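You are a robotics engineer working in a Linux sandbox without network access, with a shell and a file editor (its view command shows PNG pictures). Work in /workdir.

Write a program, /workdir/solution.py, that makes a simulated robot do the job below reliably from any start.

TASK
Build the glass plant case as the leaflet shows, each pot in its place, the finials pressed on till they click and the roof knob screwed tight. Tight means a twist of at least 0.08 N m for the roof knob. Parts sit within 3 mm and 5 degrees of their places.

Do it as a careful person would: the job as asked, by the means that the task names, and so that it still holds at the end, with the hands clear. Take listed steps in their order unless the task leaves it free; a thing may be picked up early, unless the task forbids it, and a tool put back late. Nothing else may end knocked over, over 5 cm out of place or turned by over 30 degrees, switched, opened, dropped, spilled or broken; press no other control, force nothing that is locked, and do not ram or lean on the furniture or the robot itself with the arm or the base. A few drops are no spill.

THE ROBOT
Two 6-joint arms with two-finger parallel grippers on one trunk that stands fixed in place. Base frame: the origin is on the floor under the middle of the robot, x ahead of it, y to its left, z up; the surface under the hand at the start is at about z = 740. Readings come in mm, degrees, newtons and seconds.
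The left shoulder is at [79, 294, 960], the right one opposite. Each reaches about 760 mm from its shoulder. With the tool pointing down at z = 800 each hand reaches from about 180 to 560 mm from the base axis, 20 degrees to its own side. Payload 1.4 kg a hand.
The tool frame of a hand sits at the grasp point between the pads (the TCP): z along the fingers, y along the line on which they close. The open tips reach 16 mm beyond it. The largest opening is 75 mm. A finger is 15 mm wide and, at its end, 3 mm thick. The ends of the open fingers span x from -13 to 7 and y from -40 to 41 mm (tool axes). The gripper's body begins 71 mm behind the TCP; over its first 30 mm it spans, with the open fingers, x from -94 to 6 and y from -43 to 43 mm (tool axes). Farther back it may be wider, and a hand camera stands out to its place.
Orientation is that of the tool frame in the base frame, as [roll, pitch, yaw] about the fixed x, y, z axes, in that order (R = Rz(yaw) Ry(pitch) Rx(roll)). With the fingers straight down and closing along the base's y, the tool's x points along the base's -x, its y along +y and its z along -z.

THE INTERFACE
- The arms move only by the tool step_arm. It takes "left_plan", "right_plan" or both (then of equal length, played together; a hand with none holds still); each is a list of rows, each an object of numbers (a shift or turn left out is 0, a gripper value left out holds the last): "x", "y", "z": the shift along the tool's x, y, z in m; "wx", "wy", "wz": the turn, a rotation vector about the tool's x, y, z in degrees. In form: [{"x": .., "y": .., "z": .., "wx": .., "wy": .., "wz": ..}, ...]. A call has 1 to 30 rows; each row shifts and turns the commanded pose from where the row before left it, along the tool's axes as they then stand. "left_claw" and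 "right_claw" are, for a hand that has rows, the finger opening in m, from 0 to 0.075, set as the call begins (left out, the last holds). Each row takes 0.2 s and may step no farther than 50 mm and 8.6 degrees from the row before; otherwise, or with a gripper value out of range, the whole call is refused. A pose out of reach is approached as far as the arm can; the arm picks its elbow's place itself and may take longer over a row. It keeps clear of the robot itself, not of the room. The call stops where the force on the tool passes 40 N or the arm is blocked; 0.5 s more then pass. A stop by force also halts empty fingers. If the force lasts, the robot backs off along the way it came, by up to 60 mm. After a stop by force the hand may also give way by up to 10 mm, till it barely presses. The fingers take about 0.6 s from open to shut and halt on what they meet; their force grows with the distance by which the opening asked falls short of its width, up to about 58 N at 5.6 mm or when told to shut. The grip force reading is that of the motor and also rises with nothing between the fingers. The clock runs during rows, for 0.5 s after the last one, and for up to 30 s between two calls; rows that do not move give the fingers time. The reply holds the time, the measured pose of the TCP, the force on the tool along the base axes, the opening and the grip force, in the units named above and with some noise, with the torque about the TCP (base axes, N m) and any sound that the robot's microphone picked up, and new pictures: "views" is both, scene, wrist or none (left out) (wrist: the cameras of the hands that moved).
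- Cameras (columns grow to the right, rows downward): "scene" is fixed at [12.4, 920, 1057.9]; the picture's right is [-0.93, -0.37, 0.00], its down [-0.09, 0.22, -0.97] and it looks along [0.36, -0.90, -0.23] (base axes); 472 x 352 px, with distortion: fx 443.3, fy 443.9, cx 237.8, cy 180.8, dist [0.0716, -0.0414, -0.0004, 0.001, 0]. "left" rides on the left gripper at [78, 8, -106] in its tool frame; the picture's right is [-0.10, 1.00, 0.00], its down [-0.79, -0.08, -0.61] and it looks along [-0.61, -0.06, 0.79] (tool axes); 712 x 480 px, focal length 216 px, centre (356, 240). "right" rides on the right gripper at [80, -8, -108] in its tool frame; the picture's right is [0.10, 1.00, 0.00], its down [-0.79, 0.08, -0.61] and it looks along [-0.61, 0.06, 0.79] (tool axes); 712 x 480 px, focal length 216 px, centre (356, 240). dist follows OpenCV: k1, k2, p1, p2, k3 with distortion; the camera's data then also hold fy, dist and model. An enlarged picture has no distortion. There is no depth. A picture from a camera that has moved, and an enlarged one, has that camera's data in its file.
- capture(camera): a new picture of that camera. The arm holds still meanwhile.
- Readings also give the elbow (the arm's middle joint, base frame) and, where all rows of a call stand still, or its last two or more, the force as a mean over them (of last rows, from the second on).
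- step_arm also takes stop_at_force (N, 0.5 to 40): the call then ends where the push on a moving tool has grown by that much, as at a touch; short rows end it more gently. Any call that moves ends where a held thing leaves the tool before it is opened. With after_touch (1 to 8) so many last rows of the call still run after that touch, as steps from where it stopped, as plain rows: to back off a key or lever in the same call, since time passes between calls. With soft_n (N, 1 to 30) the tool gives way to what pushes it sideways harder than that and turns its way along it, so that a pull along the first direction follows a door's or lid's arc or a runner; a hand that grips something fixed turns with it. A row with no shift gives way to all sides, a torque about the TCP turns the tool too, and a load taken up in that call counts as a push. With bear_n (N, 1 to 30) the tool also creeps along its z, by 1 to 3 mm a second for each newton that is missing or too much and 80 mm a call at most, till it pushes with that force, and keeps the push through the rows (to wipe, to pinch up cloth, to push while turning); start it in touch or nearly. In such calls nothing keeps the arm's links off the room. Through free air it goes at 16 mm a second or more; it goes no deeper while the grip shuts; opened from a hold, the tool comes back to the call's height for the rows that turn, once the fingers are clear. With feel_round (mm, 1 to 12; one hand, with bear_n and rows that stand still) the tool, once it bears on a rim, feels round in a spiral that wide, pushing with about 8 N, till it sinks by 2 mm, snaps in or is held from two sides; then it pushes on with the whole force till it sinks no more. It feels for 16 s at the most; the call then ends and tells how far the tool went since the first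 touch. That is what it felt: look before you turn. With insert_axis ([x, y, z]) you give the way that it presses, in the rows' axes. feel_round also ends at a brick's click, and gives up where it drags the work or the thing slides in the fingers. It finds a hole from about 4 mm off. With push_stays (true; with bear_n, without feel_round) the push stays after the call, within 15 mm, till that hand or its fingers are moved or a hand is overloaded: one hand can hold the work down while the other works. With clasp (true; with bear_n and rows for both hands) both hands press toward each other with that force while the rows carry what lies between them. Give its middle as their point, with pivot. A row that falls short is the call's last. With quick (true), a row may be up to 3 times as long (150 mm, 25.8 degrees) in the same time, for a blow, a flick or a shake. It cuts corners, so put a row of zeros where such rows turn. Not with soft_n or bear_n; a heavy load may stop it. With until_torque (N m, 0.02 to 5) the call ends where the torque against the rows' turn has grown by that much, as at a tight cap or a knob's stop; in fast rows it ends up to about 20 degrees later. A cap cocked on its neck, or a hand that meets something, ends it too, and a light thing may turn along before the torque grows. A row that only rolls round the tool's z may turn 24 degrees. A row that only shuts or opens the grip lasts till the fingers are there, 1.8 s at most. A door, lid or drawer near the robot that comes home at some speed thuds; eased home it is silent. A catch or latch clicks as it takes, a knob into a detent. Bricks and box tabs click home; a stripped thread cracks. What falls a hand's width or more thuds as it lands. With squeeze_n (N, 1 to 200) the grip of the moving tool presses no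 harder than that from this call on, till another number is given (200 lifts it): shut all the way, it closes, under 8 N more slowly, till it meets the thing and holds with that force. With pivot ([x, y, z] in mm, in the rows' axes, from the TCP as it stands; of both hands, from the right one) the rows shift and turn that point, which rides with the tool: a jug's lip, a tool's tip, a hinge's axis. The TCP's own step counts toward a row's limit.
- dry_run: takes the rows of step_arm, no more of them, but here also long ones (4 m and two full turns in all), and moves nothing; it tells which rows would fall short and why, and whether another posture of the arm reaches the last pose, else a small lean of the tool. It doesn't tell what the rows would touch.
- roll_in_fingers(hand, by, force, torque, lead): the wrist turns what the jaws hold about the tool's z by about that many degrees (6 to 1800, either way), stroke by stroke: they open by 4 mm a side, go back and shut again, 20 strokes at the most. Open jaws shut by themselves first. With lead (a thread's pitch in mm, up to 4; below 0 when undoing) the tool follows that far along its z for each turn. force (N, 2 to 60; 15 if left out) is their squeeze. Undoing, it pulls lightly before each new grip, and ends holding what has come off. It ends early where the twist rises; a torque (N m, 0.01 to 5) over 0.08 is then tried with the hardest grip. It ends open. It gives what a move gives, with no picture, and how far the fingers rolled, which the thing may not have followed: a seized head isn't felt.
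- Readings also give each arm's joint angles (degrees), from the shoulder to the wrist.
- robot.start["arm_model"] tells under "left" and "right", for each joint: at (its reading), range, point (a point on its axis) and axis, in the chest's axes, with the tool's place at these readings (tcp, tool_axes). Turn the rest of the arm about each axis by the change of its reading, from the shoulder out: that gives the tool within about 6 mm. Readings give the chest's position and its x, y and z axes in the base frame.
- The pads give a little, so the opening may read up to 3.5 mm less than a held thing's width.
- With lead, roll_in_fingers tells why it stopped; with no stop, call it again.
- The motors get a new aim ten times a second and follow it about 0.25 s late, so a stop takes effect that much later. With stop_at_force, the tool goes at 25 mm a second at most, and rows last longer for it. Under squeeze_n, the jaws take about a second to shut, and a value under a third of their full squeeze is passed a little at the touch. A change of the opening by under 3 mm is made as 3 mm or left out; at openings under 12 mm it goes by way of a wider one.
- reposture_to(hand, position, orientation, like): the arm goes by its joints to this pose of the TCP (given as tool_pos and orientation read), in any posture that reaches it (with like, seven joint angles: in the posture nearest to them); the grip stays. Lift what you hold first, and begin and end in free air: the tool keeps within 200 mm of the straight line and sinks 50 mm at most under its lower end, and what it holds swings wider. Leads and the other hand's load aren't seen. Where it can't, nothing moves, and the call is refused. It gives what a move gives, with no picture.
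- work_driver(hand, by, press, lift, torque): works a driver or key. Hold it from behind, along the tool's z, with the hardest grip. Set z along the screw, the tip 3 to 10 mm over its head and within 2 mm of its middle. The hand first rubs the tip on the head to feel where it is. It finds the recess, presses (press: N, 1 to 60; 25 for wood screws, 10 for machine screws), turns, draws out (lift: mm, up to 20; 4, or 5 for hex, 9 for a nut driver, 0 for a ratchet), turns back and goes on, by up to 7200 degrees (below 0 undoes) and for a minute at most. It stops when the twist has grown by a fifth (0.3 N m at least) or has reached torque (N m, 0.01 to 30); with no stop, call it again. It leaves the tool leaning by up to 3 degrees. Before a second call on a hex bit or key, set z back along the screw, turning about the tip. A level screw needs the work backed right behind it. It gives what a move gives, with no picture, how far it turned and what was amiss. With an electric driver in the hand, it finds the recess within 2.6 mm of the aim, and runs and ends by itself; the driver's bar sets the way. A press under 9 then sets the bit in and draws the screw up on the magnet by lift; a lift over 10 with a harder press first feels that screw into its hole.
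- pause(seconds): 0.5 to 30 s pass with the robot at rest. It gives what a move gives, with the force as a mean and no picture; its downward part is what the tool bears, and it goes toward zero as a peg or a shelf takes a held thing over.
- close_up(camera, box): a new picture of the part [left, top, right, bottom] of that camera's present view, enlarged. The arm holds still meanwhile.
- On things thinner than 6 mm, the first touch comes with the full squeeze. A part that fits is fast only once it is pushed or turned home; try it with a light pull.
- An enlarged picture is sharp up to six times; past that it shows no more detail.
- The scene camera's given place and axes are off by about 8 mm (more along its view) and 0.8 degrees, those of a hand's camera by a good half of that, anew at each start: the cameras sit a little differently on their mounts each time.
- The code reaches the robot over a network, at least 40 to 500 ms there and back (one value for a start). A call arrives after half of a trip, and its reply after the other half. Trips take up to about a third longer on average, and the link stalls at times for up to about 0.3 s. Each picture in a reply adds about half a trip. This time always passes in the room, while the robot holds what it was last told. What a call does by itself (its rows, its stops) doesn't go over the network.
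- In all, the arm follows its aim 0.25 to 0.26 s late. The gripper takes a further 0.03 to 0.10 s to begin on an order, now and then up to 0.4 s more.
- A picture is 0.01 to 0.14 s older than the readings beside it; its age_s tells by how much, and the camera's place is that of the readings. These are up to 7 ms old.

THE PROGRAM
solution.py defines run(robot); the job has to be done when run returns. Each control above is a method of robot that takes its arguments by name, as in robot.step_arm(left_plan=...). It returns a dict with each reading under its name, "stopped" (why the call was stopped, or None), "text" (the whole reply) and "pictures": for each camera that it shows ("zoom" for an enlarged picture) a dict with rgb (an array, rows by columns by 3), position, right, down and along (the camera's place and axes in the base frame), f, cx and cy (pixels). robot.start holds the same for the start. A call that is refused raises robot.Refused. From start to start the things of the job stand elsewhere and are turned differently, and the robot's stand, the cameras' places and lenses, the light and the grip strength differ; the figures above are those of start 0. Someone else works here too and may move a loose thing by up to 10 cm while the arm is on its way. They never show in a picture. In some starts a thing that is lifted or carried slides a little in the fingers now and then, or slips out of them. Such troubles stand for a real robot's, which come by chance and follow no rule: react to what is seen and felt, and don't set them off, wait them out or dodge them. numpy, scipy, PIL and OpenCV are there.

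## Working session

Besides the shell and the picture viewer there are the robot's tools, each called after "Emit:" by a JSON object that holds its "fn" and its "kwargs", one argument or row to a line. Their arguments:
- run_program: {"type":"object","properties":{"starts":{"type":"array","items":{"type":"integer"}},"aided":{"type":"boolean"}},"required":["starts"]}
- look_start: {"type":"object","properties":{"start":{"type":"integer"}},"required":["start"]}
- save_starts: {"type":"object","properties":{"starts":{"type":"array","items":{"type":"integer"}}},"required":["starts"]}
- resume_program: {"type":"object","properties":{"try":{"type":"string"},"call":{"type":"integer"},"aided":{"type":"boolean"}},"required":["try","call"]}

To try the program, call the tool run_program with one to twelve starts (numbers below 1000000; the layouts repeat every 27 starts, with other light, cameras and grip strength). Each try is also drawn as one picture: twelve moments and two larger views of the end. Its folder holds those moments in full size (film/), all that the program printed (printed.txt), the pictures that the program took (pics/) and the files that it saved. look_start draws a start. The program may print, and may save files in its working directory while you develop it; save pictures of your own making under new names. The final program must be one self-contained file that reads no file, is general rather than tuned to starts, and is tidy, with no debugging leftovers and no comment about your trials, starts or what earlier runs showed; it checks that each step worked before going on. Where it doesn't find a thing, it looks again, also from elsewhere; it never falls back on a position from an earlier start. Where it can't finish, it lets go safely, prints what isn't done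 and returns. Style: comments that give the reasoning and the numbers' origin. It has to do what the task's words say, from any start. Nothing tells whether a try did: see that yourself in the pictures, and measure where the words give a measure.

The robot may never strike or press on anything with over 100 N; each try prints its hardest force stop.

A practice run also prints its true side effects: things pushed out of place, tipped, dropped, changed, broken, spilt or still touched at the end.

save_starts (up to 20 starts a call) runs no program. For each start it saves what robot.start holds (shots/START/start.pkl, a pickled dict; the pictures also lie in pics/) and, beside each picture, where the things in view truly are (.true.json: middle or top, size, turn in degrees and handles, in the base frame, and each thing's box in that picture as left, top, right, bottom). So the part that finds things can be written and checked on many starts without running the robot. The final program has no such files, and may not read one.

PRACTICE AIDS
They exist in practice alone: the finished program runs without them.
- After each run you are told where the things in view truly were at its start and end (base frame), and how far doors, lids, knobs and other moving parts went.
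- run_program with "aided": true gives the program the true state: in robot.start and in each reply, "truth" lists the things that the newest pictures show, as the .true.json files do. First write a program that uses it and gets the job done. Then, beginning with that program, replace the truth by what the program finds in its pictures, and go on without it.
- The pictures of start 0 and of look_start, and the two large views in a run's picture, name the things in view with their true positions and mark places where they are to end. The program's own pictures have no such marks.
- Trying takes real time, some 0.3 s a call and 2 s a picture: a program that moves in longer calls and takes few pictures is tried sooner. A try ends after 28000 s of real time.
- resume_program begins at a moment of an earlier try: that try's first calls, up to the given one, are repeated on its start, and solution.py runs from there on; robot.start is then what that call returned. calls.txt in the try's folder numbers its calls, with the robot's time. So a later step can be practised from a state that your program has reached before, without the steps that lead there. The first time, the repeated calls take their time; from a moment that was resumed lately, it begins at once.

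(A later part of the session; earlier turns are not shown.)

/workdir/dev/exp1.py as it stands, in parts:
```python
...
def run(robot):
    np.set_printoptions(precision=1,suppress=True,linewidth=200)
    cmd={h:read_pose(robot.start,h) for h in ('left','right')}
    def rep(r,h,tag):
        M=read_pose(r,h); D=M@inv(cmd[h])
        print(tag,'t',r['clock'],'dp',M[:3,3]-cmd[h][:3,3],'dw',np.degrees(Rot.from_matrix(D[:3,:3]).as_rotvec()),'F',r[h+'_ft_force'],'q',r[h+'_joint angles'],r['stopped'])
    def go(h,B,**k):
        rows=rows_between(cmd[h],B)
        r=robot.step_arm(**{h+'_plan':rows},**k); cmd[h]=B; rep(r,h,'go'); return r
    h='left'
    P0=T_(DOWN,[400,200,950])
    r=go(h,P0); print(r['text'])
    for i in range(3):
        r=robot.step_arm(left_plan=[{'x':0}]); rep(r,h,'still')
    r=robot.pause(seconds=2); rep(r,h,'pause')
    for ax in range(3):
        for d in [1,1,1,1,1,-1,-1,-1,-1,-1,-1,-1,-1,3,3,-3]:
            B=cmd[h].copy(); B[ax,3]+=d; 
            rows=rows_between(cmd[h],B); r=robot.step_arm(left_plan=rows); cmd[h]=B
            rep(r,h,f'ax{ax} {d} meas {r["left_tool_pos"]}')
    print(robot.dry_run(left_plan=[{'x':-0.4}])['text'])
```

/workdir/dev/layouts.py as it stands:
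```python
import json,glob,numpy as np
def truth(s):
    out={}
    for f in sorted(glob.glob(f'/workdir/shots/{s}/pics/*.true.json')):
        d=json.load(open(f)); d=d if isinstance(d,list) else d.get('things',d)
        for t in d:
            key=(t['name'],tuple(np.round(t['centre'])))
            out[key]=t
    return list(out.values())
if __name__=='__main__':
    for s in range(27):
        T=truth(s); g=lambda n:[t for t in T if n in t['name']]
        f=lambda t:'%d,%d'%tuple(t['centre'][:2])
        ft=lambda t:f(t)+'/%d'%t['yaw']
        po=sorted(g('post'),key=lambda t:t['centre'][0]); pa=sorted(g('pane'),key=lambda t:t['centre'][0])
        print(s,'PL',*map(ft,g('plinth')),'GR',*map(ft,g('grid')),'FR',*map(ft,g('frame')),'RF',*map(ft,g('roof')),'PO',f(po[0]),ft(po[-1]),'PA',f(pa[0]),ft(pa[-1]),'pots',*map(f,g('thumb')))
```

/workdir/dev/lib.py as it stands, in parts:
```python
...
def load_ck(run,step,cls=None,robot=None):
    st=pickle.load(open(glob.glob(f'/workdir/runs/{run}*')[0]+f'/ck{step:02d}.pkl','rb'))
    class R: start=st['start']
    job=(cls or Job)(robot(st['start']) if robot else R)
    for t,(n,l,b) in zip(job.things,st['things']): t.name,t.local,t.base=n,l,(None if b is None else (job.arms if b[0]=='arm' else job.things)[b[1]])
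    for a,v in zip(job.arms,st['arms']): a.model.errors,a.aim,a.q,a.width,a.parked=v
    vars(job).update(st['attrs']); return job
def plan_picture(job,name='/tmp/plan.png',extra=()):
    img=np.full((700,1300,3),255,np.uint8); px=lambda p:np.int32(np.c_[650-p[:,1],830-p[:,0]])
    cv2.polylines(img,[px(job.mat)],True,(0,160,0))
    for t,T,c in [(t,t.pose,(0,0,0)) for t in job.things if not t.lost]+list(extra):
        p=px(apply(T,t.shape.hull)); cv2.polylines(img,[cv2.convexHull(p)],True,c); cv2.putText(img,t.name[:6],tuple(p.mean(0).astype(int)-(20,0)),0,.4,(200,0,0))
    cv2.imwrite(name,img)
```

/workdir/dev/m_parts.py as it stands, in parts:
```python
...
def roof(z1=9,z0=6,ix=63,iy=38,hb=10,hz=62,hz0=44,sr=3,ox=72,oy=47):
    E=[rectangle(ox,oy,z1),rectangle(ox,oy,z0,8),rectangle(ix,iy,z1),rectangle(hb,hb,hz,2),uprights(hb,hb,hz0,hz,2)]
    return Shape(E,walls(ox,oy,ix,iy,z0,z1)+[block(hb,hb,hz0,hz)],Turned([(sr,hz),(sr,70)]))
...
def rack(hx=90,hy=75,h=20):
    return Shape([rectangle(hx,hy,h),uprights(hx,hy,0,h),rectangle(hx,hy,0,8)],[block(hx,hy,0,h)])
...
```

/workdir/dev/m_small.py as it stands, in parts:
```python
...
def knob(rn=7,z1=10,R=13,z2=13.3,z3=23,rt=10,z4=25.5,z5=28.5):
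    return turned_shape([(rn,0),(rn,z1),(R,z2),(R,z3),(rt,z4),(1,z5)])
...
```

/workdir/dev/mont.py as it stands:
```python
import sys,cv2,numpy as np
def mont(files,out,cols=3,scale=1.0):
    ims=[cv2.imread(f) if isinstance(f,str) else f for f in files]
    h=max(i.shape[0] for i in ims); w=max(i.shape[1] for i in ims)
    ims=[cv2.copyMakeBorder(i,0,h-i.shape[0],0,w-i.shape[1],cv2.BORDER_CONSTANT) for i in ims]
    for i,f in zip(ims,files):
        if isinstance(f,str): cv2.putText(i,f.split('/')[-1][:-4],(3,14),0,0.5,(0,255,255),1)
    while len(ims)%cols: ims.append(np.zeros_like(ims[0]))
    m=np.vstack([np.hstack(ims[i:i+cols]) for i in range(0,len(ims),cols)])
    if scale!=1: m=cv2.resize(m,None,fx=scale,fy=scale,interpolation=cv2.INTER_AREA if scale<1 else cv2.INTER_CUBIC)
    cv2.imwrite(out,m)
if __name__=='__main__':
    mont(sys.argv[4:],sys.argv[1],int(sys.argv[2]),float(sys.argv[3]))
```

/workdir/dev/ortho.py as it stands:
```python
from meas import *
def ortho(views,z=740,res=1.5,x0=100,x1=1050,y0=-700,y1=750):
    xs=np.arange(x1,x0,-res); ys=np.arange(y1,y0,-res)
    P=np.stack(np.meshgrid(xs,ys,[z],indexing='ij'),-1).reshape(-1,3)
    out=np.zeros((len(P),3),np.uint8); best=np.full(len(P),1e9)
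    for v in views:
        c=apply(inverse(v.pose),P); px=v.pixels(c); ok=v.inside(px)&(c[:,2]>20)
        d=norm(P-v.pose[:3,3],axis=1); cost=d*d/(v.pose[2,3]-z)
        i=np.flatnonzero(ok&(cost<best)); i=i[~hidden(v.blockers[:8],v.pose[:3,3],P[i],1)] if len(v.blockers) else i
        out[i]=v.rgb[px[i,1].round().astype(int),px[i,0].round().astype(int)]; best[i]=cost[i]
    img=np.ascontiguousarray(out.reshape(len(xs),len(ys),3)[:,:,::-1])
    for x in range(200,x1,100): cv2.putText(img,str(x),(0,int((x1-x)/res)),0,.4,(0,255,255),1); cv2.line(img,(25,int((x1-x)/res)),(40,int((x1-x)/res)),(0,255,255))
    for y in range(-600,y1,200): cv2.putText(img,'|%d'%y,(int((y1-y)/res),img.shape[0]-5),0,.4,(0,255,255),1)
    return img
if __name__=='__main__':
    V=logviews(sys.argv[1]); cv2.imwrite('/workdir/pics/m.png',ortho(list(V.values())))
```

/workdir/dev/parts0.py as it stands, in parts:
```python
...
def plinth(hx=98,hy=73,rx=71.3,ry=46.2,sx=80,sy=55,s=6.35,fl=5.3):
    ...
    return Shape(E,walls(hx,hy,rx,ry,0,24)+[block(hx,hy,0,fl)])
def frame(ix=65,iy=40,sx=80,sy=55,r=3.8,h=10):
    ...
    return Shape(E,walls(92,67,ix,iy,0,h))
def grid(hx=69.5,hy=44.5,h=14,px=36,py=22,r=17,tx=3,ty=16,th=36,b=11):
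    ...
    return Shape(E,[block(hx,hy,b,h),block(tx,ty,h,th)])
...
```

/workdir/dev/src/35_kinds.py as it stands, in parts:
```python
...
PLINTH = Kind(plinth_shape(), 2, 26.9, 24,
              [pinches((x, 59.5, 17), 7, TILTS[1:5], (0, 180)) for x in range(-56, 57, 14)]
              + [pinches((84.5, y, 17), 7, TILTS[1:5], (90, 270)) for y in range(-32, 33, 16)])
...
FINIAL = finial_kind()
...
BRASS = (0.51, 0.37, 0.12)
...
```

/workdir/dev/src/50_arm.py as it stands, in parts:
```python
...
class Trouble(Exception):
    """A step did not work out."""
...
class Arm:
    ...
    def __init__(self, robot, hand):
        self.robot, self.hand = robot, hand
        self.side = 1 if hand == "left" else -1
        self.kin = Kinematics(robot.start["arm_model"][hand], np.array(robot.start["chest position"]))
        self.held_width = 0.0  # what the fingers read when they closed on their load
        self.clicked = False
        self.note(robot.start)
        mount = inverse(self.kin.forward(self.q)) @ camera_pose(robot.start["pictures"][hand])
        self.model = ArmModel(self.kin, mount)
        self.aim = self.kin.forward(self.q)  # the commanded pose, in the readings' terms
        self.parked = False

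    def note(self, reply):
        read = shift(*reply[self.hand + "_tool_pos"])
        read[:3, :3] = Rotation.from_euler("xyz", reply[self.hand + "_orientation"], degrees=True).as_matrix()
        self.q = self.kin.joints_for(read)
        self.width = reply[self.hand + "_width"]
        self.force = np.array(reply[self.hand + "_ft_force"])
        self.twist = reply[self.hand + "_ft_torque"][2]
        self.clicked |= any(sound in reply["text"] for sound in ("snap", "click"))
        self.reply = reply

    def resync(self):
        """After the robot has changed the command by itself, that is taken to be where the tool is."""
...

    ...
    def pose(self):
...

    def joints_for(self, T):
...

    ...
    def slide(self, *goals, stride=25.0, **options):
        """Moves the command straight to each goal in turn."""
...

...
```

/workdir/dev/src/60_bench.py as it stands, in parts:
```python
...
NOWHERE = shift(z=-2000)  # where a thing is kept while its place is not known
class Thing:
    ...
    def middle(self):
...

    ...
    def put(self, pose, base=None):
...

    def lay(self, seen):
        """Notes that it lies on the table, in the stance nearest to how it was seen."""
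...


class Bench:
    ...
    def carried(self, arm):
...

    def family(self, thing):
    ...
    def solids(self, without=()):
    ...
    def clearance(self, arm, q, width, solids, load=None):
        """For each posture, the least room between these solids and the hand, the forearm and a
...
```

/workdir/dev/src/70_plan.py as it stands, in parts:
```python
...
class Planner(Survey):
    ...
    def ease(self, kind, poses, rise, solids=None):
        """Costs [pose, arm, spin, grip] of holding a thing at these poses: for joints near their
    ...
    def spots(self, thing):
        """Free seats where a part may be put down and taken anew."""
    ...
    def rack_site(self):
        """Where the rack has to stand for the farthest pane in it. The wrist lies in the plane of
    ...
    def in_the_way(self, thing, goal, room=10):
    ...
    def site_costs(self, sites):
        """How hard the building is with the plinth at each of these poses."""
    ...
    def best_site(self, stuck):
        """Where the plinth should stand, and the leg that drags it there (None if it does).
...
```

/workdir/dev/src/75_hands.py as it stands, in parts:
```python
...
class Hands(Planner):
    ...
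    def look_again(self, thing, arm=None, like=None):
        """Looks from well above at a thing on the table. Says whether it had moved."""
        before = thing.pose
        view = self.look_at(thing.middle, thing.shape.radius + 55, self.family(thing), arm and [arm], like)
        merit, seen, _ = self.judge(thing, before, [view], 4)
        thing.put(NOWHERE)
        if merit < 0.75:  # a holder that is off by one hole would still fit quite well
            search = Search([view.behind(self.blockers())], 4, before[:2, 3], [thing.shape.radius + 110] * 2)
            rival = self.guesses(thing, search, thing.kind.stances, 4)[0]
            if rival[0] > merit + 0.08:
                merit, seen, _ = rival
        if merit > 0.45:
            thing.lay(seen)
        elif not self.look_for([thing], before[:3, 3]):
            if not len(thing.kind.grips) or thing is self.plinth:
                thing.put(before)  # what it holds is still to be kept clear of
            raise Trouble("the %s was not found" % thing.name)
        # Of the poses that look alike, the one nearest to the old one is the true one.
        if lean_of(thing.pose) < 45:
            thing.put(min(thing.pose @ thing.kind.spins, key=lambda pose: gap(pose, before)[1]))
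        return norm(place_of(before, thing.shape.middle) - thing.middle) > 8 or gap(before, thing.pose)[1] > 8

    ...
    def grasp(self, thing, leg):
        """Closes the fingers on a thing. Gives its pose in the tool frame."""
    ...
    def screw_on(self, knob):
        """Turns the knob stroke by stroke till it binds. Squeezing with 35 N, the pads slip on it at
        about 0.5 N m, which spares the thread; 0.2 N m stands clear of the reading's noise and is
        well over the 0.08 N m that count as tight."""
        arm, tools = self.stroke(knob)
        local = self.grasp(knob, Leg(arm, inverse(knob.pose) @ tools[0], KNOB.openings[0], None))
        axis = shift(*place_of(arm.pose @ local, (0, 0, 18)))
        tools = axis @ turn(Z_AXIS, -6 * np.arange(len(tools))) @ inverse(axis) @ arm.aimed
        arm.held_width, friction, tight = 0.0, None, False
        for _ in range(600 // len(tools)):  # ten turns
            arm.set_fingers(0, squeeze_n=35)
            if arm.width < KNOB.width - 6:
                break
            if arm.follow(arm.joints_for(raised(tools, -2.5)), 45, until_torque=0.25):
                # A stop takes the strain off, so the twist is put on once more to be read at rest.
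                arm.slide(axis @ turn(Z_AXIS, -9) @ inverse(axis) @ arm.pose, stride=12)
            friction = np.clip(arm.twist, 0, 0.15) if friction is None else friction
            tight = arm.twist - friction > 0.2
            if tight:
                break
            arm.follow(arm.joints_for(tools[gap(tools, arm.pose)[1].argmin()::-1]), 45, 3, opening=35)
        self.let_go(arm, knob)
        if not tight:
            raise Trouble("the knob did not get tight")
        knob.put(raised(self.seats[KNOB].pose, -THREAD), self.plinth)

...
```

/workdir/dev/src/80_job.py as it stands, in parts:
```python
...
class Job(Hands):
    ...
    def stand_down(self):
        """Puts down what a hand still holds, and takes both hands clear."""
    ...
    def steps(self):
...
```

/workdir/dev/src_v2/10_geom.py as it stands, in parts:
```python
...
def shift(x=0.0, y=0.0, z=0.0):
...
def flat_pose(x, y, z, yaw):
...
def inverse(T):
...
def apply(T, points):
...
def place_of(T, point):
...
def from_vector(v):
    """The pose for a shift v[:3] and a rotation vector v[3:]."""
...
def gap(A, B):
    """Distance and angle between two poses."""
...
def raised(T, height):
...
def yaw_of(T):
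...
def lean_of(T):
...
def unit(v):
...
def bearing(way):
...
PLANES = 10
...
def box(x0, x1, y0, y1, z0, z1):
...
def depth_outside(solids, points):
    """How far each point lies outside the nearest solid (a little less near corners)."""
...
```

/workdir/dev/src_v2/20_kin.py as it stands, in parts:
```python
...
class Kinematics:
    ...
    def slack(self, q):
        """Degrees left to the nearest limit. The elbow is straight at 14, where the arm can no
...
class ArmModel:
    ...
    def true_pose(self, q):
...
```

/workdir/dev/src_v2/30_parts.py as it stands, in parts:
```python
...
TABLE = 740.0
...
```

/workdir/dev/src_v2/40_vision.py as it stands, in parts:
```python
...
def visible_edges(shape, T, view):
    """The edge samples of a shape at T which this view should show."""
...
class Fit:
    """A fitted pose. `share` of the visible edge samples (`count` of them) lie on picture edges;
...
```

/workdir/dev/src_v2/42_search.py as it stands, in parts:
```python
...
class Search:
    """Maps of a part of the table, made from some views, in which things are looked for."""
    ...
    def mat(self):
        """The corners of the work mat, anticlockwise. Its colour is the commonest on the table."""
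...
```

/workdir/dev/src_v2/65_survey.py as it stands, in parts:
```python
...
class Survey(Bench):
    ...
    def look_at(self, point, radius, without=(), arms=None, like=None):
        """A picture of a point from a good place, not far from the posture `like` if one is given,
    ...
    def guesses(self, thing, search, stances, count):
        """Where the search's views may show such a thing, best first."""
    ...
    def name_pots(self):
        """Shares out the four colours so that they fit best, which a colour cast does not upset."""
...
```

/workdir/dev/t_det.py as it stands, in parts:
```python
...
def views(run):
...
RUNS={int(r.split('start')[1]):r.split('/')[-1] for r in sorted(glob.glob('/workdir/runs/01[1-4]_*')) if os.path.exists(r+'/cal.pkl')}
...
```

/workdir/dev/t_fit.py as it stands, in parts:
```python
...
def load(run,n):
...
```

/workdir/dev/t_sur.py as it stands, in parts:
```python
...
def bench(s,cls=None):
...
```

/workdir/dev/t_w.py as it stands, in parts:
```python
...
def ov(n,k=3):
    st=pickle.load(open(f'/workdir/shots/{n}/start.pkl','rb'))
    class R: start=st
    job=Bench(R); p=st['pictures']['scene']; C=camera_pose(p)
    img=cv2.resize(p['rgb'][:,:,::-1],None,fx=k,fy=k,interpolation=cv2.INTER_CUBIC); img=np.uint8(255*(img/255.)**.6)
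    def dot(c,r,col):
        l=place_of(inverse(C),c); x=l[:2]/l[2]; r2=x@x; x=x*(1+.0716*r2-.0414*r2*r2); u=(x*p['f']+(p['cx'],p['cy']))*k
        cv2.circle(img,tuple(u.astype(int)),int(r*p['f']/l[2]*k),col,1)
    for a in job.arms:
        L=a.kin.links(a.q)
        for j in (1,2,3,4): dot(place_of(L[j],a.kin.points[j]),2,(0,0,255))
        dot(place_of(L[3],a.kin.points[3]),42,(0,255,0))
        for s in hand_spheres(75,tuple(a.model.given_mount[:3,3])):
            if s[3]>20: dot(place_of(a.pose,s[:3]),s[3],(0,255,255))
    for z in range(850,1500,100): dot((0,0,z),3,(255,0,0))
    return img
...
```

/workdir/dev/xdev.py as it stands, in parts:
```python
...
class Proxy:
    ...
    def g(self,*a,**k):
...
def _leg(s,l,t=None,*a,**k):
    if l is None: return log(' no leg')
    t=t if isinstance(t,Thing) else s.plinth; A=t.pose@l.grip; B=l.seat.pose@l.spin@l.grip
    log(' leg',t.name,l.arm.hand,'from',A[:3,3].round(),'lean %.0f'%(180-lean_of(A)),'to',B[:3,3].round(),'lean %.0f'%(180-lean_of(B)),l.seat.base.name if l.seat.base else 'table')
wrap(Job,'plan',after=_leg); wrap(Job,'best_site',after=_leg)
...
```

```bash
cd /workdir/dev; python3 layouts.py; cat t_sur.py; python3 - <<'E'
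from layouts import *
import collections
c=collections.Counter()
for s in range(27):
    for t in truth(s): c[t['name']]+=1
print(c)
for t in truth(0): print(t['name'],t['centre'],t['size'],t['yaw'],t['tilt'])
E
python3 - <<'E'
from lib import *
for r,s in (('016',1),('018',1)):
    j=load_ck(r,s)
    print(j.mat.min(0),j.mat.max(0),len(j.mat))
    for t in j.things: print(t.name,t.pose[:3,3],round(float(yaw_of(t.pose))))
    print([a.model.errors for a in j.arms])
E
```

```text
0 PL 496,80/24 GR 286,249/-98 FR 348,-180/-87 RF 576,-248/85 PO 348,-360 485,-368/-93 PA 379,348 486,338/-95 pots 206,394 338,504 442,477 279,395
1 PL 476,82/-86 GR 374,292/84 FR 372,-128/-90 RF 568,-125/88 PO 438,-280 565,-333/-113 PA 491,303 594,335/-73 pots 317,131 462,464 280,257 355,420
2 PL 437,200/-90 GR 346,400/-54 FR 373,-6/-179 RF 561,-19/-116 PO 559,-174 696,-192/-97 PA 510,401 614,429/-75 pots 488,594 360,608 306,146 347,537
3 PL 337,0/-90 GR 256,202/117 FR 266,-230/-94 RF 432,-225/-90 PO 454,-349 589,-377/-102 PA 401,241 509,230/-96 pots 266,353 333,416 218,415 439,394
4 PL 537,69/-41 GR 377,344/21 FR 324,-92/-94 RF 523,-139/2 PO 456,-308 593,-318/-94 PA 531,361 638,350/-96 pots 645,505 361,463 324,181 429,549
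5 PL 475,198/-102 GR 326,422/-81 FR 351,-11/173 RF 532,-17/-90 PO 372,-199 487,-276/-124 PA 520,424 627,439/-82 pots 294,140 420,555 432,439 523,571
6 PL 567,74/175 GR 310,321/-73 FR 371,-56/-90 RF 535,-118/-12 PO 394,-325 528,-291/-76 PA 433,413 541,409/-92 pots 352,145 418,161 455,579 348,533
7 PL 514,91/154 GR 388,336/29 FR 385,-169/-93 RF 604,-119/1 PO 347,-317 483,-340/-100 PA 541,363 649,363/-90 pots 434,455 281,501 332,192 381,521
8 PL 446,-45/29 GR 229,85/-54 FR 274,-323/-83 RF 455,-270/163 PO 355,-482 493,-475/-87 PA 405,191 513,180/-96 pots 403,363 244,250 333,304 236,392
9 PL 511,55/102 GR 400,341/89 FR 495,-184/-9 RF 680,-30/101 PO 505,-331 642,-320/-86 PA 505,274 610,299/-77 pots 340,114 559,530 374,491 695,307
10 PL 351,90/172 GR 360,279/89 FR 314,-139/-98 RF 489,-174/116 PO 426,-336 564,-334/-89 PA 470,327 576,305/-102 pots 262,314 393,440 312,505 271,390
11 PL 296,63/-63 GR 210,346/103 FR 338,-184/106 RF 516,-20/70 PO 474,-234 610,-259/-100 PA 404,293 512,293/-90 pots 326,366 428,447 354,477 256,478
12 PL 518,95/-36 GR 531,540/105 FR 542,-143/93 RF 755,-252/-38 PO 451,-349 580,-299/-69 PA 577,349 681,318/-107 pots 349,275 426,321 421,390 372,498
13 PL 456,112/-1 GR 372,305/-82 FR 388,-132/-90 RF 538,-127/77 PO 396,-285 534,-272/-84 PA 550,295 658,294/-90 pots 300,425 496,382 311,116 576,514
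14 PL 445,94/-96 GR 340,297/-90 FR 380,-145/-89 RF 383,-408/-8 PO 508,-305 646,-307/-91 PA 490,334 597,323/-96 pots 424,439 410,542 514,515 428,313
15 PL 422,-113/-96 GR 367,92/169 FR 379,-340/-95 RF 554,-313/94 PO 468,-485 606,-485/-90 PA 491,141 598,154/-83 pots 379,247 411,385 432,306 710,173
16 PL 365,-16/-89 GR 243,233/50 FR 271,-243/-90 RF 526,-112/87 PO 276,-426 410,-393/-76 PA 363,202 471,193/-95 pots 466,451 337,400 421,382 212,429
17 PL 360,42/-101 GR 264,245/-87 FR 345,-227/-91 RF 539,-137/91 PO 465,-279 603,-272/-87 PA 446,328 553,318/-95 pots 221,121 584,462 380,324 290,390
18 PL 450,93/-1 GR 309,262/-172 FR 324,-104/-98 RF 485,-154/-79 PO 322,-319 459,-336/-97 PA 433,301 541,291/-95 pots 295,124 292,365 355,475 527,491
19 PL 376,65/69 GR 325,307/54 FR 313,-223/-106 RF 499,-189/-87 PO 484,-322 622,-321/-90 PA 451,295 559,295/-90 pots 484,446 392,434 578,50 203,398
20 PL 357,-69/-168 GR 273,131/-89 FR 252,-272/-92 RF 474,-257/11 PO 385,-392 519,-425/-104 PA 374,222 482,219/-92 pots 190,199 295,290 540,81 382,428
21 PL 516,116/-174 GR 329,233/-83 FR 387,-145/94 RF 580,-73/-140 PO 522,-321 650,-269/-68 PA 506,335 614,341/-87 pots 305,455 443,417 429,303 680,407
22 PL 378,136/-93 GR 548,156/173 FR 350,-122/-91 RF 561,-48/-113 PO 433,-303 570,-294/-86 PA 441,345 549,345/-90 pots 534,476 255,208 355,491 626,388
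23 PL 464,-33/110 GR 218,67/108 FR 283,-303/-96 RF 432,-275/-90 PO 401,-394 539,-400/-92 PA 392,227 500,226/-90 pots 260,333 285,413 560,301 329,141
24 PL 406,56/-59 GR 276,268/-5 FR 350,-201/-6 RF 577,-198/129 PO 363,-341 497,-372/-103 PA 403,328 511,331/-88 pots 311,481 268,378 469,498 683,224
25 PL 387,150/-90 GR 300,430/-115 FR 314,-75/-1 RF 514,-57/122 PO 396,-203 534,-204/-91 PA 443,391 551,393/-89 pots 267,109 349,574 465,584 553,163
26 PL 506,123/-107 GR 326,381/-101 FR 375,-103/-89 RF 560,-70/-165 PO 495,-191 632,-185/-87 PA 447,349 552,374/-77 pots 326,217 520,526 372,517 751,390
"""offline survey on logged sweeps (close looks replaced by the sweep's own views)"""
from t_det import *
class Fake:
    def __init__(s,start): s.start=start
def bench(s,cls=None):
    c=pickle.load(open(f'/workdir/runs/{RUNS[s]}/cal.pkl','rb')); b=(cls or Survey)(Fake(c['start']))
    for a,e in zip(b.arms,c['errors']): a.model.errors=e
    b.plinth.put(c['plinth']); return b
if __name__=='__main__':
  for s in map(int,sys.argv[1:]):
    t=time.time(); b=bench(s); V=views(RUNS[s]); S=Search(V); b.mat=S.mat(); print('==',s,end=' ')
    for things in ([b.rack],[b.stand],[b.easel],[b.frame],[b.roof],[b.grid],b.pots,[b.knob],b.finials):
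        miss=list(things); k=things[0].kind; out=[]
        for i,(m,T,_) in enumerate(b.guesses(things[0],S,k.stances[:1],5+4*len(things)*(1+k.brass))):
            if any(norm(place_of(T,k.shape.middle)-x.middle)<14 for x in b.things): continue
            out.append('%d'%(100*m))
            if not miss: break
            miss.pop(0).lay(T)
        print(things[0].name.split()[-1][:3],*out[:-1],'|',out[-1],end='  ')
    print(round(time.time()-t))
    im=ortho(V,res=2.2,x0=130,x1=850,y0=-640,y1=720)
    for th in b.things:
        if th.base or th.lost: continue
        p=apply(th.pose,th.shape.hull); p=p[p[:,2]<780]
        for x,y,_ in p: cv2.circle(im,(int((720-y)/2.2),int((850-x)/2.2)),1,(255,0,255),-1)
        if th.kind is FINIAL: x,y,_=place_of(th.pose,(0,0,45)); cv2.circle(im,(int((720-y)/2.2),int((850-x)/2.2)),2,(0,0,255),-1)
    cv2.putText(im,str(s),(60,20),0,.7,(0,0,255),2); cv2.imwrite(f'/workdir/pics/d{s}.png',im)
Counter({'corner post': 108, 'short pane': 54, 'long pane': 54, 'case plinth': 27, 'pot grid': 27, 'orange thumb pot': 27, 'blue thumb pot': 27, 'yellow thumb pot': 27, 'white thumb pot': 27, 'top frame': 27, 'glazed roof': 27})
case plinth [496.0, 80.0, 752.0] [196.0, 146.0, 24.0] 24.0 0
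pot grid [286.0, 249.0, 758.0] [139.0, 89.0, 36.0] -98.0 0
orange thumb pot [206.0, 394.0, 773.0] [38.0, 38.0, 66.0] 180.0 0
blue thumb pot [338.0, 504.0, 773.0] [38.0, 38.0, 66.0] 42.0 0
yellow thumb pot [442.0, 477.0, 773.0] [38.0, 38.0, 66.0] -97.0 0
white thumb pot [279.0, 395.0, 773.0] [38.0, 38.0, 66.0] 50.0 0
corner post [348.0, -360.0, 819.0] [16.0, 16.0, 148.0] -93.0 0
corner post [394.0, -363.0, 819.0] [16.0, 16.0, 148.0] -93.0 0
corner post [440.0, -365.0, 819.0] [16.0, 16.0, 148.0] -93.0 0
corner post [485.0, -368.0, 819.0] [16.0, 16.0, 148.0] -93.0 0
short pane [379.0, 348.0, 799.0] [101.0, 3.0, 108.0] -95.0 2
short pane [415.0, 345.0, 799.0] [101.0, 3.0, 108.0] -95.0 2
long pane [451.0, 342.0, 799.0] [151.0, 3.0, 108.0] -95.0 2
long pane [486.0, 338.0, 799.0] [151.0, 3.0, 108.0] -95.0 2
top frame [348.0, -180.0, 745.0] [184.0, 134.0, 10.0] -87.0 0
glazed roof [576.0, -248.0, 775.0] [144.0, 94.0, 71.0] 85.0 0Traceback (most recent call last):
  File "<stdin>", line 3, in <module>
  File "/workdir/dev/lib.py", line 9, in load_ck
    st=pickle.load(open(glob.glob(f'/workdir/runs/{run}*')[0]+f'/ck{step:02d}.pkl','rb'))
                   ~~~~^^^^^^^^^^^^^^^^^^^^^^^^^^^^^^^^^^^^^^^^^^^^^^^^^^^^^^^^^^^^^^^^^
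FileNotFoundError: [Errno 2] No such file or directory: '/workdir/runs/016_start0/ck01.pkl'
```

```bash
cd /workdir/dev; cat t_det.py; ls ../runs/014* ../runs/018* | head -30; python3 - <<'E'
from lib import *
for r,s in (('014',1),('018',1)):
    j=load_ck(r,s)
    print(j.mat.min(0),j.mat.max(0),len(j.mat))
    for t in j.things: print(t.name,t.pose[:3,3],round(float(yaw_of(t.pose))))
    print([a.model.errors for a in j.arms])
E
```

```text
from ortho import *
from layouts import truth
def views(run):
    return [v for k,v in logviews(run).items() if 'L' not in k]
RUNS={int(r.split('start')[1]):r.split('/')[-1] for r in sorted(glob.glob('/workdir/runs/01[1-4]_*')) if os.path.exists(r+'/cal.pkl')}
if __name__=='__main__':
  ims=[]
  for s in map(int,sys.argv[1:]):
    V=views(RUNS[s]); t=time.time(); S=Search(V); B=S.brass(9); t1=time.time()-t; H=S.mat(); print(t1,time.time()-t)
    im=cv2.cvtColor(np.uint8(np.clip(B*900,0,255)),cv2.COLOR_GRAY2BGR)
    cv2.polylines(im,[np.int32((H[:,0]-S.cells[0,0,:2])/4)[:,::-1]],True,(0,255,0))
    ims.append(cv2.resize(im[::-1,::-1],None,fx=1.6,fy=1.6))
  mont(ims,'/workdir/pics/m.png',3,1)
../runs/014_start0:
calls.txt
ck00.pkl
ck01.pkl
ck02.pkl
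ck03.pkl
f001.jpg
f001.pkl
f002.jpg
f002.pkl
f003.jpg
f003.pkl
f004.jpg
f004.pkl
f005.jpg
f005.pkl
f006.jpg
f006.pkl
f007.jpg
f007.pkl
film
film.png
pics
printed.txt
solution.py
trace.txt

../runs/018_start15:
calls.txt
ck00.pkl
[ 228. -416.] [836. 508.] 12
plinth [504.25  76.26 740.  ] 23
pane rack [444.77 340.78 740.  ] -96
post stand [ 420.06 -368.65  740.  ] 176
leaflet [673.29   1.19 740.  ] 3
frame [ 350.85 -181.46  740.  ] 92
roof [ 580.9  -251.57  740.  ] 84
grid [295.01 245.01 740.  ] 81
knob [574.61 -69.92 740.  ] -2
yellow pot [455.08 475.55 740.  ] 11
orange pot [217.55 393.   740.  ] 0
blue pot [352.54 502.69 740.  ] 13
white pot [291.5  392.61 740.  ] 11
finial [ 256.37 -221.2   747.2 ] 158
finial [ 476.97 -107.65  747.2 ] -66
finial [321.23 -20.16 747.2 ] 19
finial [ 665.9 -287.3  747.2] 79
post [ 488.9  -373.46  745.  ] 176
post [ 443.01 -370.25  745.  ] 176
post [ 397.12 -367.04  745.  ] 176
post [ 351.23 -363.83  745.  ] 176
pane [391.05 346.26 745.  ] -96
pane [426.87 342.61 745.  ] -96
pane [462.68 338.96 745.  ] -96
pane [498.5 335.3 745. ] -96
[array([  1.22,   0.16,   0.93,  -3.63,   2.54,   0.59,  -0.  ,   0.01,   0.  ,   0.1 ,   0.17,   0.05,   0.  ,   0.  ,   0.  ,  -0.04,  -0.  ,   0.  ,  -0.44,  -1.33,   3.67,  -0.03,  -0.56,  -0.03,
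         1.93,   4.49, -14.53,  -0.07,  -0.28,  -0.32]), array([-0.43, -0.21,  0.52, -1.41,  1.  ,  1.18,  0.  ,  0.03, -0.03,  0.23, -0.13, -0.02,  0.  , -0.  ,  0.  ,  0.  , -0.01, -0.  ,  0.44,  1.33,  2.57, -0.49, -0.37, -0.02, -4.25,  2.06, 10.39,
        0.06, -0.11,  0.19])]
[ 268. -556.] [836. 368.] 7
plinth [ 417.77 -109.58  740.  ] 84
pane rack [541.17 151.52 740.  ] -83
post stand [ 534.42 -480.9   740.  ] 0
leaflet [ 697.98 -120.15  740.  ] -6
frame [ 375.06 -337.51  740.  ] 85
roof [ 550.36 -309.29  740.  ] 94
grid [363.21  95.77 740.  ] 169
knob [291.66 -22.7  740.  ] -1
orange pot [372.43 251.32 740.  ] 12
yellow pot [426.32 309.88 740.  ] 9
blue pot [405.49 389.49 740.  ] 14
white pot [704.69 178.21 740.  ] 10
finial [ 421.89 -528.34  747.2 ] -160
finial [ 614.68 -608.95  747.2 ] 138
finial [ 402.95 -601.63  747.2 ] 82
finial [ 602.08 -124.05  747.2 ] -156
post [ 465.42 -481.37  745.  ] 0
post [ 511.42 -481.06  745.  ] 0
post [ 557.42 -480.74  745.  ] 0
post [ 603.42 -480.43  745.  ] 0
pane [487.56 145.03 745.  ] -83
pane [523.3  149.35 745.  ] -83
pane [559.04 153.68 745.  ] -83
pane [594.78 158.01 745.  ] -83
[array([-0.4 ,  0.57,  0.38,  1.17,  0.16, -1.59, -0.  ,  0.02,  0.04,  0.21, -0.07,  0.01, -0.  ,  0.  ,  0.  , -0.01,  0.02,  0.  ,  0.26, -0.35,  0.24,  0.37, -1.12,  0.01, -1.85, -2.16,  7.12,
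        0.08, -0.43,  0.01]), array([ 0.57,  0.25, -0.08,  0.78,  0.91,  0.94,  0.  ,  0.02,  0.02,  0.42, -0.04,  0.07, -0.  ,  0.  , -0.  , -0.01,  0.07,  0.  , -0.26,  0.35, -1.7 , -0.07, -0.72,  0.01,  0.59, -0.33,  1.71,
       -0.28,  0.04, -0.09])]
```

```bash
cd /workdir/dev; mkdir -p worlds; cat > mkworlds.py <<'E'
"""surveyed worlds for the mock: from logged sweeps where there are some, else from the truth"""
from t_sur import *
def save(s,b):
    pickle.dump(dict(mat=b.mat,things=[(t.name,t.local) for t in b.things],errors=[a.model.errors for a in b.arms]),open(f'worlds/{s}.pkl','wb'))
for s in map(int,sys.argv[1:]):
    b=bench(s); V=views(RUNS[s]); S=Search(V); b.mat=S.mat()
    for things in ([b.rack],[b.stand],[b.easel],[b.frame],[b.roof],[b.grid],b.pots,[b.knob],b.finials):
        miss=list(things); k=things[0].kind
        for i,(m,T,c) in enumerate(b.guesses(things[0],S,k.stances[:1],5+4*len(things)*(1+k.brass))):
            if any(norm(place_of(T,k.shape.middle)-x.middle)<14 for x in b.things): continue
            if not miss: break
            miss[0].colour=c; miss.pop(0).lay(T)
    b.name_pots(); save(s,b)
    print(s,b.mat.min(0),b.mat.max(0),'easel',b.easel.pose[:2,3].round(),'knob',b.knob.pose[:2,3].round(),'fin',*[f.middle[:2].round() for f in b.finials],flush=True)
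E
python3 -c "
from t_det import *
print(RUNS)"
(python3 mkworlds.py 0 1 2 3 4 5 6 7 > /tmp/w1.txt 2>&1 &) ; python3 mkworlds.py 8 9 10 11 12 13 14 26 > /tmp/w2.txt 2>&1; sleep 5; cat /tmp/w1.txt /tmp/w2.txt
```

```text
{12: '011_start12', 26: '012_start26', 3: '012_start3', 9: '012_start9', 0: '013_start0', 1: '013_start1', 10: '013_start10', 11: '013_start11', 13: '013_start13', 14: '013_start14', 2: '013_start2', 4: '013_start4', 5: '013_start5', 6: '013_start6', 7: '013_start7', 8: '013_start8'}
0 [ 224. -416.] [836. 508.] easel [677.   1.] knob [576. -70.] fin [ 245. -214.] [ 485. -123.] [337. -15.] [ 671. -269.]
1 [ 256. -384.] [836. 584.] easel [696. 170.] knob [357.  58.] fin [ 262. -208.] [ 435. -407.] [ 356. -283.] [359.  11.]
2 [ 256. -300.] [836. 668.] easel [713. 244.] knob [551. 131.] fin [ 413. -282.] [ 353. -239.] [ 401. -107.] [ 317. -115.]
3 [ 160. -480.] [836. 480.] easel [573.  13.] knob [469. -82.] fin [ 475. -513.] [ 189. -406.] [ 496. -230.] [ 344. -280.]
4 [ 252. -356.] [836. 568.] easel [680. 113.] knob [304. 117.] fin [ 364. -375.] [ 305. -246.] [ 270. -349.] [ 758. -226.]
5 [ 272. -292.] [836. 652.] easel [735. 124.] knob [444. 372.] fin [ 301. -207.] [ 366. -127.] [ 454. -141.] [624. -46.]
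6 [ 272. -372.] [836. 560.] easel [724. -13.] knob [620. 209.] fin [ 295. -252.] [ 351. -214.] [ 688. -353.] [ 601. -247.]
7 [ 268. -356.] [836. 564.] easel [727. 175.] knob [315.  98.] fin [ 379. -429.] [ 536. -218.] [ 429. -433.] [ 260. -104.]
8 [ 168. -516.] [836. 412.] easel [607. -13.] knob [337. 146.] fin [ 214. -476.] [ 434. -391.] [ 281. -185.] [ 667. -464.]
9 [ 304. -640.] [836. 544.] easel [782. 123.] knob [ 342. -297.] fin [ 446. -289.] [ 458. -399.] [ 398. -375.] [ 696. -427.]
10 [ 200. -432.] [836. 568.] easel [590. -22.] knob [504. 114.] fin [ 268. -302.] [ 372. -290.] [ 678. -308.] [ 332. -344.]
11 [ 168. -440.] [836. 548.] easel [625.  40.] knob [497. 144.] fin [ 490. -438.] [ 360. -357.] [ 476. -358.] [ 403. -412.]
12 [ 320. -356.] [836. 568.] easel [774. 118.] knob [718.  66.] fin [379. -73.] [ 355. -241.] [ 403. -384.] [339. -52.]
13 [ 272. -364.] [836. 572.] easel [716. 154.] knob [322. 125.] fin [ 313. -299.] [ 514. -427.] [ 550. -359.] [316. 109.]
14 [ 256. -400.] [836. 592.] easel [692.  16.] knob [579. 109.] fin [ 369. -280.] [ 585. -173.] [279.  15.] [230. 260.]
26 [ 268. -372.] [836. 556.] easel [693. 117.] knob [346.  31.] fin [ 369. -386.] [ 338. -245.] [ 491. -262.] [ 723. -185.]
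```

```bash
cd /workdir/dev; cat > mock.py <<'E'
"""planner dry run: ideal robot, perfect sight.  python3 mock.py [v] [bad=0.05] starts..."""
from lib import *
import lib,traceback
from layouts import truth
V='v' in sys.argv; OPT=dict(a.split('=') for a in sys.argv[1:] if '=' in a); BAD=float(OPT.get('bad',0)); SEED=int(OPT.get('seed',0))
rng=np.random.default_rng(SEED); NOTES=[]; JOB=[None]; STEP=['']
def note(*a):
    s=' '.join(map(str,a)); NOTES.append(STEP[0]+':'+s)
    if V: print('   ##',s,flush=True)
def log(*a):
    if V: print(*a,flush=True)
class Robot:
    class Refused(Exception): pass
    def __init__(s,start):
        s.start=start; s.r={k:v for k,v in start.items() if k!='pictures'}; s.cmd={}; s.clock=0; s.pics=0; s.calls=0; s.rolled=0
        for h in('left','right'):
            T=shift(*start[h+'_tool_pos']); T[:3,:3]=Rotation.from_euler('xyz',start[h+'_orientation'],degrees=True).as_matrix(); s.cmd[h]=T
    def step_arm(s,**k):
        job=JOB[0]; h='left' if 'left_plan' in k else 'right'; arm=job.arms[h=='right']; rows=k[h+'_plan']; assert 1<=len(rows)<=30
        poses=[s.cmd[h]]; s.r['text']=''; s.r['stopped']=None
        for r in rows:
            v=np.array([r[x] for x in('x','y','z','wx','wy','wz')])*([1e3]*3+[1]*3)
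            if norm(v[:3])>50 or norm(v[3:])>8.6: raise s.Refused('row %s'%v)
            poses.append(poses[-1]@from_vector(v))
        s.cmd[h]=poses[-1]; s.clock+=.2*len(rows)+.8; s.calls+=1
        q=arm.kin.joints_for(np.array(poses)); T=arm.model.true_pose(q[-1]); tcp=T[:3,3]
        near=min((t for t in job.things if not t.lost and len(t.kind.grips)),key=lambda t:depth_outside(t.shape.solids@inverse(t.pose),apply(T,[(0,0,8),(0,0,12)])).min())
        if h+'_claw' in k:
            w=1000*k[h+'_claw']; s.clock+=.4
            if w<1 and depth_outside(near.shape.solids@inverse(near.pose),apply(T,[(0,0,8),(0,0,12)])).min()<3: w=near.kind.width-.5
            s.r[h+'_width']=w
        held=job.carried(arm)
        if held and BAD and rng.random()<BAD/4: s.r[h+'_width']=0.; log('  SLIP')
        if 'until_torque' in k: s.rolled+=gap(poses[0],poses[-1])[1]
        s.r[h+'_ft_torque']=[0,0,.5*(s.rolled>2100)]
        if arm.kin.slack(q).min()<-9: note('joint limit',h,round(arm.kin.slack(q).min()))
        fam=job.family(near.base) if near.base in(job.rack,) else job.family(near)
        room=job.clearance(arm,q,s.r[h+'_width'],job.solids([held]+(fam if job.dragging else [near]))).min()
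        if room<-4: note('room',h,round(room),tcp.round())
        s.r[h+'_tool_pos']=list(s.cmd[h][:3,3]); s.r[h+'_orientation']=list(Rotation.from_matrix(s.cmd[h][:3,:3]).as_euler('xyz',degrees=True))
        return dict(s.r)
    def close_up(s,camera,box):
        s.pics+=1; l,t,r,b=box; z=712/(r-l); assert 0<=l+1e-6 and r<=712.001 and 0<=t+1e-6 and b<=480.001,box
        return dict(pictures=dict(zoom=dict(f=216*z,cx=(356-l)*z,cy=(240-t)*z,size=(712,round((b-t)*z)))))
class GeoView(View):
    def __init__(s,p,pose,blockers=()):
        s.f=p['f']; s.centre=np.array([p['cx'],p['cy']])-.5; s.size=np.array(p['size']); s.pose,s.eye=pose,pose[:3,3]; s.blockers=np.reshape(blockers,(-1,PLANES,4))
lib.View=GeoView
def fit(shape,guess,doubt,views,rough=True):
    n=sum(len(visible_edges(shape,guess,v)) for v in views)
    return Fit(guess,.9,int(.8*n))
lib.fit_pose=fit; lib.outline_colours=lambda *a:[np.array([BRASS])]*2
class NoSearch:
    def __init__(s,*a): pass
lib.Search=NoSearch
_tr=Trouble.__init__
def _t(s,*a): note('TROUBLE',*a); _tr(s,*a)
Trouble.__init__=_t
class Mock(Job):
    dragging=False; legs=0
    def survey(s): pass
    def guesses(s,*a): return [(0.,NOWHERE,None)]
    def see(s,things,*a,**k):
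        if rng.random()<BAD: raise Trouble('(made up) not seen')
        return super().see(things,*a,**k)
    def look_for(s,things,near,*a,**k):
        t=things[0]; s.look_at(np.array([*near[:2],750]),130); note('look_for',t.name)
        if t.kind in s.holes or not len(t.kind.grips) or t is s.plinth: return False
        t.put(flat_pose(*near[:2],740,0)); spots=s.spots(t); t.put(min(spots,key=lambda p:norm(p.pose[:2,3]-near[:2])).pose); return True
    def lower(s,arm,thing,goal,seat):
        arm.slide(raised(goal,seat.entry+4)@inverse(thing.local)); arm.slide(goal@inverse(thing.local)); arm.robot.clock+=4+seat.entry/7; return 0.
    def press_on(s,thing,leg):
        s.grasp(thing,leg); leg.arm.held_width=0; leg.arm.robot.clock+=8; leg.arm.clicked=True; s.let_go(leg.arm,thing)
    def drag(s,thing,handle,leg):
        log(' drag',thing.name,thing.pose[:2,3].round(),'->',leg.seat.pose[:2,3].round(),round(float(yaw_of(leg.seat.pose)))); s.dragging=True; s.drags.append(thing.name[:4])
        try: super().drag(thing,handle,leg)
        finally: s.dragging=False
    def take(s,t,l):
        A=t.pose@l.grip; B=l.seat.pose@l.spin@l.grip; s.taken.append(t.name.split()[-1][:3]+'~'*int(t.kind.askew[l.choice[2]]))
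        log(' leg',t.name,l.arm.hand,'from',A[:3,3].round(),'lean %.0f'%(180-lean_of(A)),'to',B[:3,3].round(),'lean %.0f'%(180-lean_of(B)),l.seat.base.name if l.seat.base else 'table')
        super().take(t,l)
    def let_go(s,arm,thing):
        if thing.kind is FINIAL and not thing.base and s.leg and thing.kind.askew[s.leg.choice[2]]:
            y=arm.pose[:3,1]; d=unit(np.array([-y[1],y[0],0])); a=thing.pose[:3,2]; d=d*np.sign(d@a); m=thing.middle
            T=flat_pose(0,0,0,bearing(d))@FINIAL.stances[0]; thing.lay(shift(*(m-place_of(T,thing.shape.middle)))@T)
        super().let_go(arm,thing)
def world(n):
    start=pickle.load(open(f'/workdir/shots/{n}/start.pkl','rb')); job=JOB[0]=Mock(Robot(start)); job.taken=[]; job.drags=[]
    if n==15:
        j=load_ck('018',1); w=dict(mat=j.mat,things=[(t.name,t.local) for t in j.things],errors=[a.model.errors for a in j.arms])
    elif os.path.exists(f'worlds/{n}.pkl'): w=pickle.load(open(f'worlds/{n}.pkl','rb'))
    else: w=None
    r=np.random.default_rng(n+100*SEED)
    if w:
        job.mat=w['mat']
        for t,(name,l) in zip(job.things,w['things']): t.name,t.local=name,l
        for a,e in zip(job.arms,w['errors']): a.model.errors=e; a.resync()
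    else:
        T=truth(n); g=lambda n:sorted([t for t in T if n in t['name']],key=lambda t:t['centre'][0]); P=lambda t,d=0:flat_pose(*t['centre'][:2],740,t['yaw']+d)
        job.plinth.put(P(g('plinth')[0])); job.grid.put(P(g('grid')[0])); job.frame.put(P(g('frame')[0])); job.roof.put(P(g('roof')[0]))
        for p,t in zip(job.pots,g('thumb')): p.put(P(t)); p.name=t['name'].split()[0]+' pot'
        for h,k in((job.rack,'pane'),(job.stand,'post')):
            c=np.array([t['centre'][:2] for t in g(k)]); h.put(flat_pose(*c.mean(0),740,bearing(c[-1]-c[0])-90*(k=='pane')))
        c=np.array([t['centre'][:2] for t in T]); x0=c[:,0].min()-25; ym=(c[:,1].min()+c[:,1].max())/2
        job.mat=np.array([(x0,ym-470),(836,ym-470),(836,ym+470),(x0,ym+470)])
        for _ in range(200):
            job.easel.put(flat_pose(x0+r.uniform(410,480),ym+r.uniform(-70,70),740,0))
            if not job.in_the_way(job.easel,job.easel.pose,3): break
    for t in [job.knob]+job.finials:
        if not w or SEED or (n,t) in((13,job.finials[3]),(14,job.finials[3])):
            t.put(NOWHERE); lo,hi=job.mat.min(0),job.mat.max(0); ym=(lo[1]+hi[1])/2
            for _ in range(999):
                t.put(flat_pose(lo[0]+r.uniform(5,480),ym+(r.uniform(-200,200) if t is job.knob else r.uniform(-510,-130)),740,r.uniform(0,360))@t.kind.stances[0])
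                if not job.in_the_way(t,t.pose,15): break
    across=np.concatenate([job.mat[:,1]]+[apply(t.pose,t.shape.hull)[:,1]+d for t in job.things if not t.lost for d in(20,-20)])
    job.barred=[box(0,2000,across.max()+25,2000,0,TABLE+70),box(0,2000,across.min()-25,-2000,0,TABLE+70)]
    return job
def play(n):
    NOTES.clear(); job=world(n); rack=job.rack.pose; t0=time.process_time(); res='OK'
    plan_picture(job,f'/tmp/plan{n}.png')
    try:
        for i,(name,step) in enumerate(job.steps()):
            if i>=int(OPT.get('until',99)): break
            STEP[0]=str(i); log('STEP',i,name,'%.0f'%job.arms[0].robot.clock); step()
        else: job.stand_down()
    except Trouble as e: res='FAIL %d %s'%(i,e)
    except Exception: res='CRASH %d '%i+traceback.format_exc()[-900:]
    plan_picture(job,f'/tmp/end{n}.png'); R=job.arms[0].robot; import collections
    print(n,res,'| sim %.0f pics %d cpu %.0f'%(R.clock,R.pics,time.process_time()-t0),'site',job.plinth.pose[:2,3].round(),round(float(yaw_of(job.plinth.pose))),'rack off %.0f'%gap(rack,job.rack.pose)[0],'drags',*job.drags,'|',*['%s%d'%kv for kv in collections.Counter(job.taken).items()],flush=True)
    if NOTES and not V: print('     ',' ; '.join(NOTES)[:int(OPT.get('cut',420))],flush=True)
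    return job
if __name__=='__main__':
    for n in [int(a) for a in sys.argv[1:] if a.isdigit()]: play(n)
E
timeout 550 python3 mock.py v 0
```

```text
STEP 0 finding the parts 0
STEP 1 bringing the plinth within reach 0
STEP 2 the grid 0
 leg grid left from [297. 247. 774.] lean 15 to [322. 158. 774.] lean 15 table
 leg grid left from [321. 161. 774.] lean 15 to [503.  78. 780.] lean 15 plinth
STEP 3 the orange pot 50
 leg orange pot left from [218. 396. 783.] lean 15 to [546.  73. 789.] lean 15 plinth
STEP 4 the blue pot 78
 leg blue pot left from [352. 501. 783.] lean 15 to [477.  42. 789.] lean 15 plinth
STEP 5 the yellow pot 107
 leg yellow pot left from [456. 475. 782.] lean 0 to [528. 111. 788.] lean 0 plinth
STEP 6 the white pot 135
 leg white pot left from [291. 390. 783.] lean 30 to [458.  86. 789.] lean 30 plinth
STEP 7 the posts 164
 leg post right from [ 354. -364.  857.] lean 24 to [453.  -6. 859.] lean 24 plinth
 leg post left from [453.  -6. 859.] lean 24 to [556. 159. 859.] lean 24 plinth
STEP 8 the posts 230
 leg post right from [ 400. -367.  857.] lean 46 to [599.  58. 859.] lean 46 plinth
STEP 9 the posts 265
 leg post right from [ 446. -370.  857.] lean 24 to [409.  95. 859.] lean 24 plinth
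STEP 10 the posts 293
 leg post right from [ 492. -373.  857.] lean 24 to [453.  -6. 859.] lean 24 plinth
STEP 11 the panes 321
   ## TROUBLE no hand can carry the pane
   ## TROUBLE no hand can carry the pane
   ## TROUBLE no hand can carry the pane
   ## TROUBLE no hand can carry the pane
   ## TROUBLE no hand can carry the pane
   ## TROUBLE no hand can carry the pane
0 FAIL 11 no hand can carry the pane | sim 338 pics 64 cpu 14 site [504.  77.] 23 rack off 0 drags | gri2 pot4 pos5
```

```bash
cd /workdir/dev; cat > /tmp/t1.py <<'E'
import sys; sys.path.insert(0,'/workdir/dev')
from mock import *
job=world(0)
print(job.site_costs(job.plinth.pose[None]))
here=job.ease(PLINTH,job.plinth.pose,0,job.solids([job.plinth]))[0].reshape(2,-1); print(np.sort(here,1)[:,:6])
for y in (0,50,100): print(job.site_costs(flat_pose(np.arange(280,470,20),y,740,23)))
print(job.best_site([job.rack,job.stand,job.easel]))
print(job.rack_site(), job.rack.pose)
E
python3 /tmp/t1.py; grep -m3 "leg plinth" ../runs/01[4-7]*/trace.txt; diff src_v2/70_plan.py src/70_plan.py
```

```text
[2.94]
[[0.02 0.02 0.02 0.02 0.03 0.03]
 [0.04 0.05 0.05 0.05 0.05 0.05]]
[ 1.56  1.6   1.57  1.56  1.59  1.66  1.77  1.88  2.41 10.74]
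[1.17 1.2  1.24 1.33 1.38 1.45 1.58 1.74 1.84 2.02]
[1.15 1.16 1.19 1.28 1.45 1.53 1.62 1.77 1.93 2.06]
None
[[ -0.11   0.99   0.   445.78]
 [ -0.99  -0.11   0.   340.9 ]
 [  0.     0.     1.   740.  ]
 [  0.     0.     0.     1.  ]] [[ -0.11   0.99   0.   445.78]
 [ -0.99  -0.11   0.   340.9 ]
 [  0.     0.     1.   740.  ]
 [  0.     0.     0.     1.  ]]
../runs/014_start0/trace.txt:[92 230s]  leg plinth left from [427.  43. 766.] lean 0 to [256.  85. 766.] lean 0 table
7a8
> THREAD = 5.5  # how far the knob sinks as it is screwed on, in about six turns
54c55
<                       KNOB: Seat(shift(z=199), plinth, 10, 0.6, 14, (ROOF,))}
---
>                       KNOB: Seat(shift(z=199 + THREAD), plinth, 4.5, 0.6, 2.2, (ROOF,))}
159a161,177
> 
>     def stroke(self, knob):
>         """The arm and the tool poses for the longest clockwise turn of the knob. The fingers are
>         44 mm off the wrist's axis, so turning takes reach, of which a leaning hand has more. They
>         hold deep, since the knob will sink."""
>         ways, solids = [], self.solids([knob])
>         for arm, lean in itertools.product(self.arms, (0, 15, 30)):
>             grip = pinches((0, 0, 18 - THREAD), 7, (lean,))[0] @ shift(x=3)
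>             tools = knob.pose @ turn(Z_AXIS, -np.arange(0, 540, 6)) @ grip
>             q = arm.joints_for(np.array([tools, tools @ shift(z=-KNOB.back)]))
>             fine = (arm.kin.slack(q).min(0) > 2) & (self.clearance(arm, q[0], 40, solids) > 1)
>             for first in np.flatnonzero(fine[:60]):
>                 count = np.logical_and.accumulate(fine[first:first + 26]).sum()
>                 ways.append((6 * count - 2 * lean, arm, tools[first:first + count]))
>         if not ways:
>             raise Trouble("no hand can turn the knob")
>         return max(ways, key=lambda way: way[0])[1:]
```

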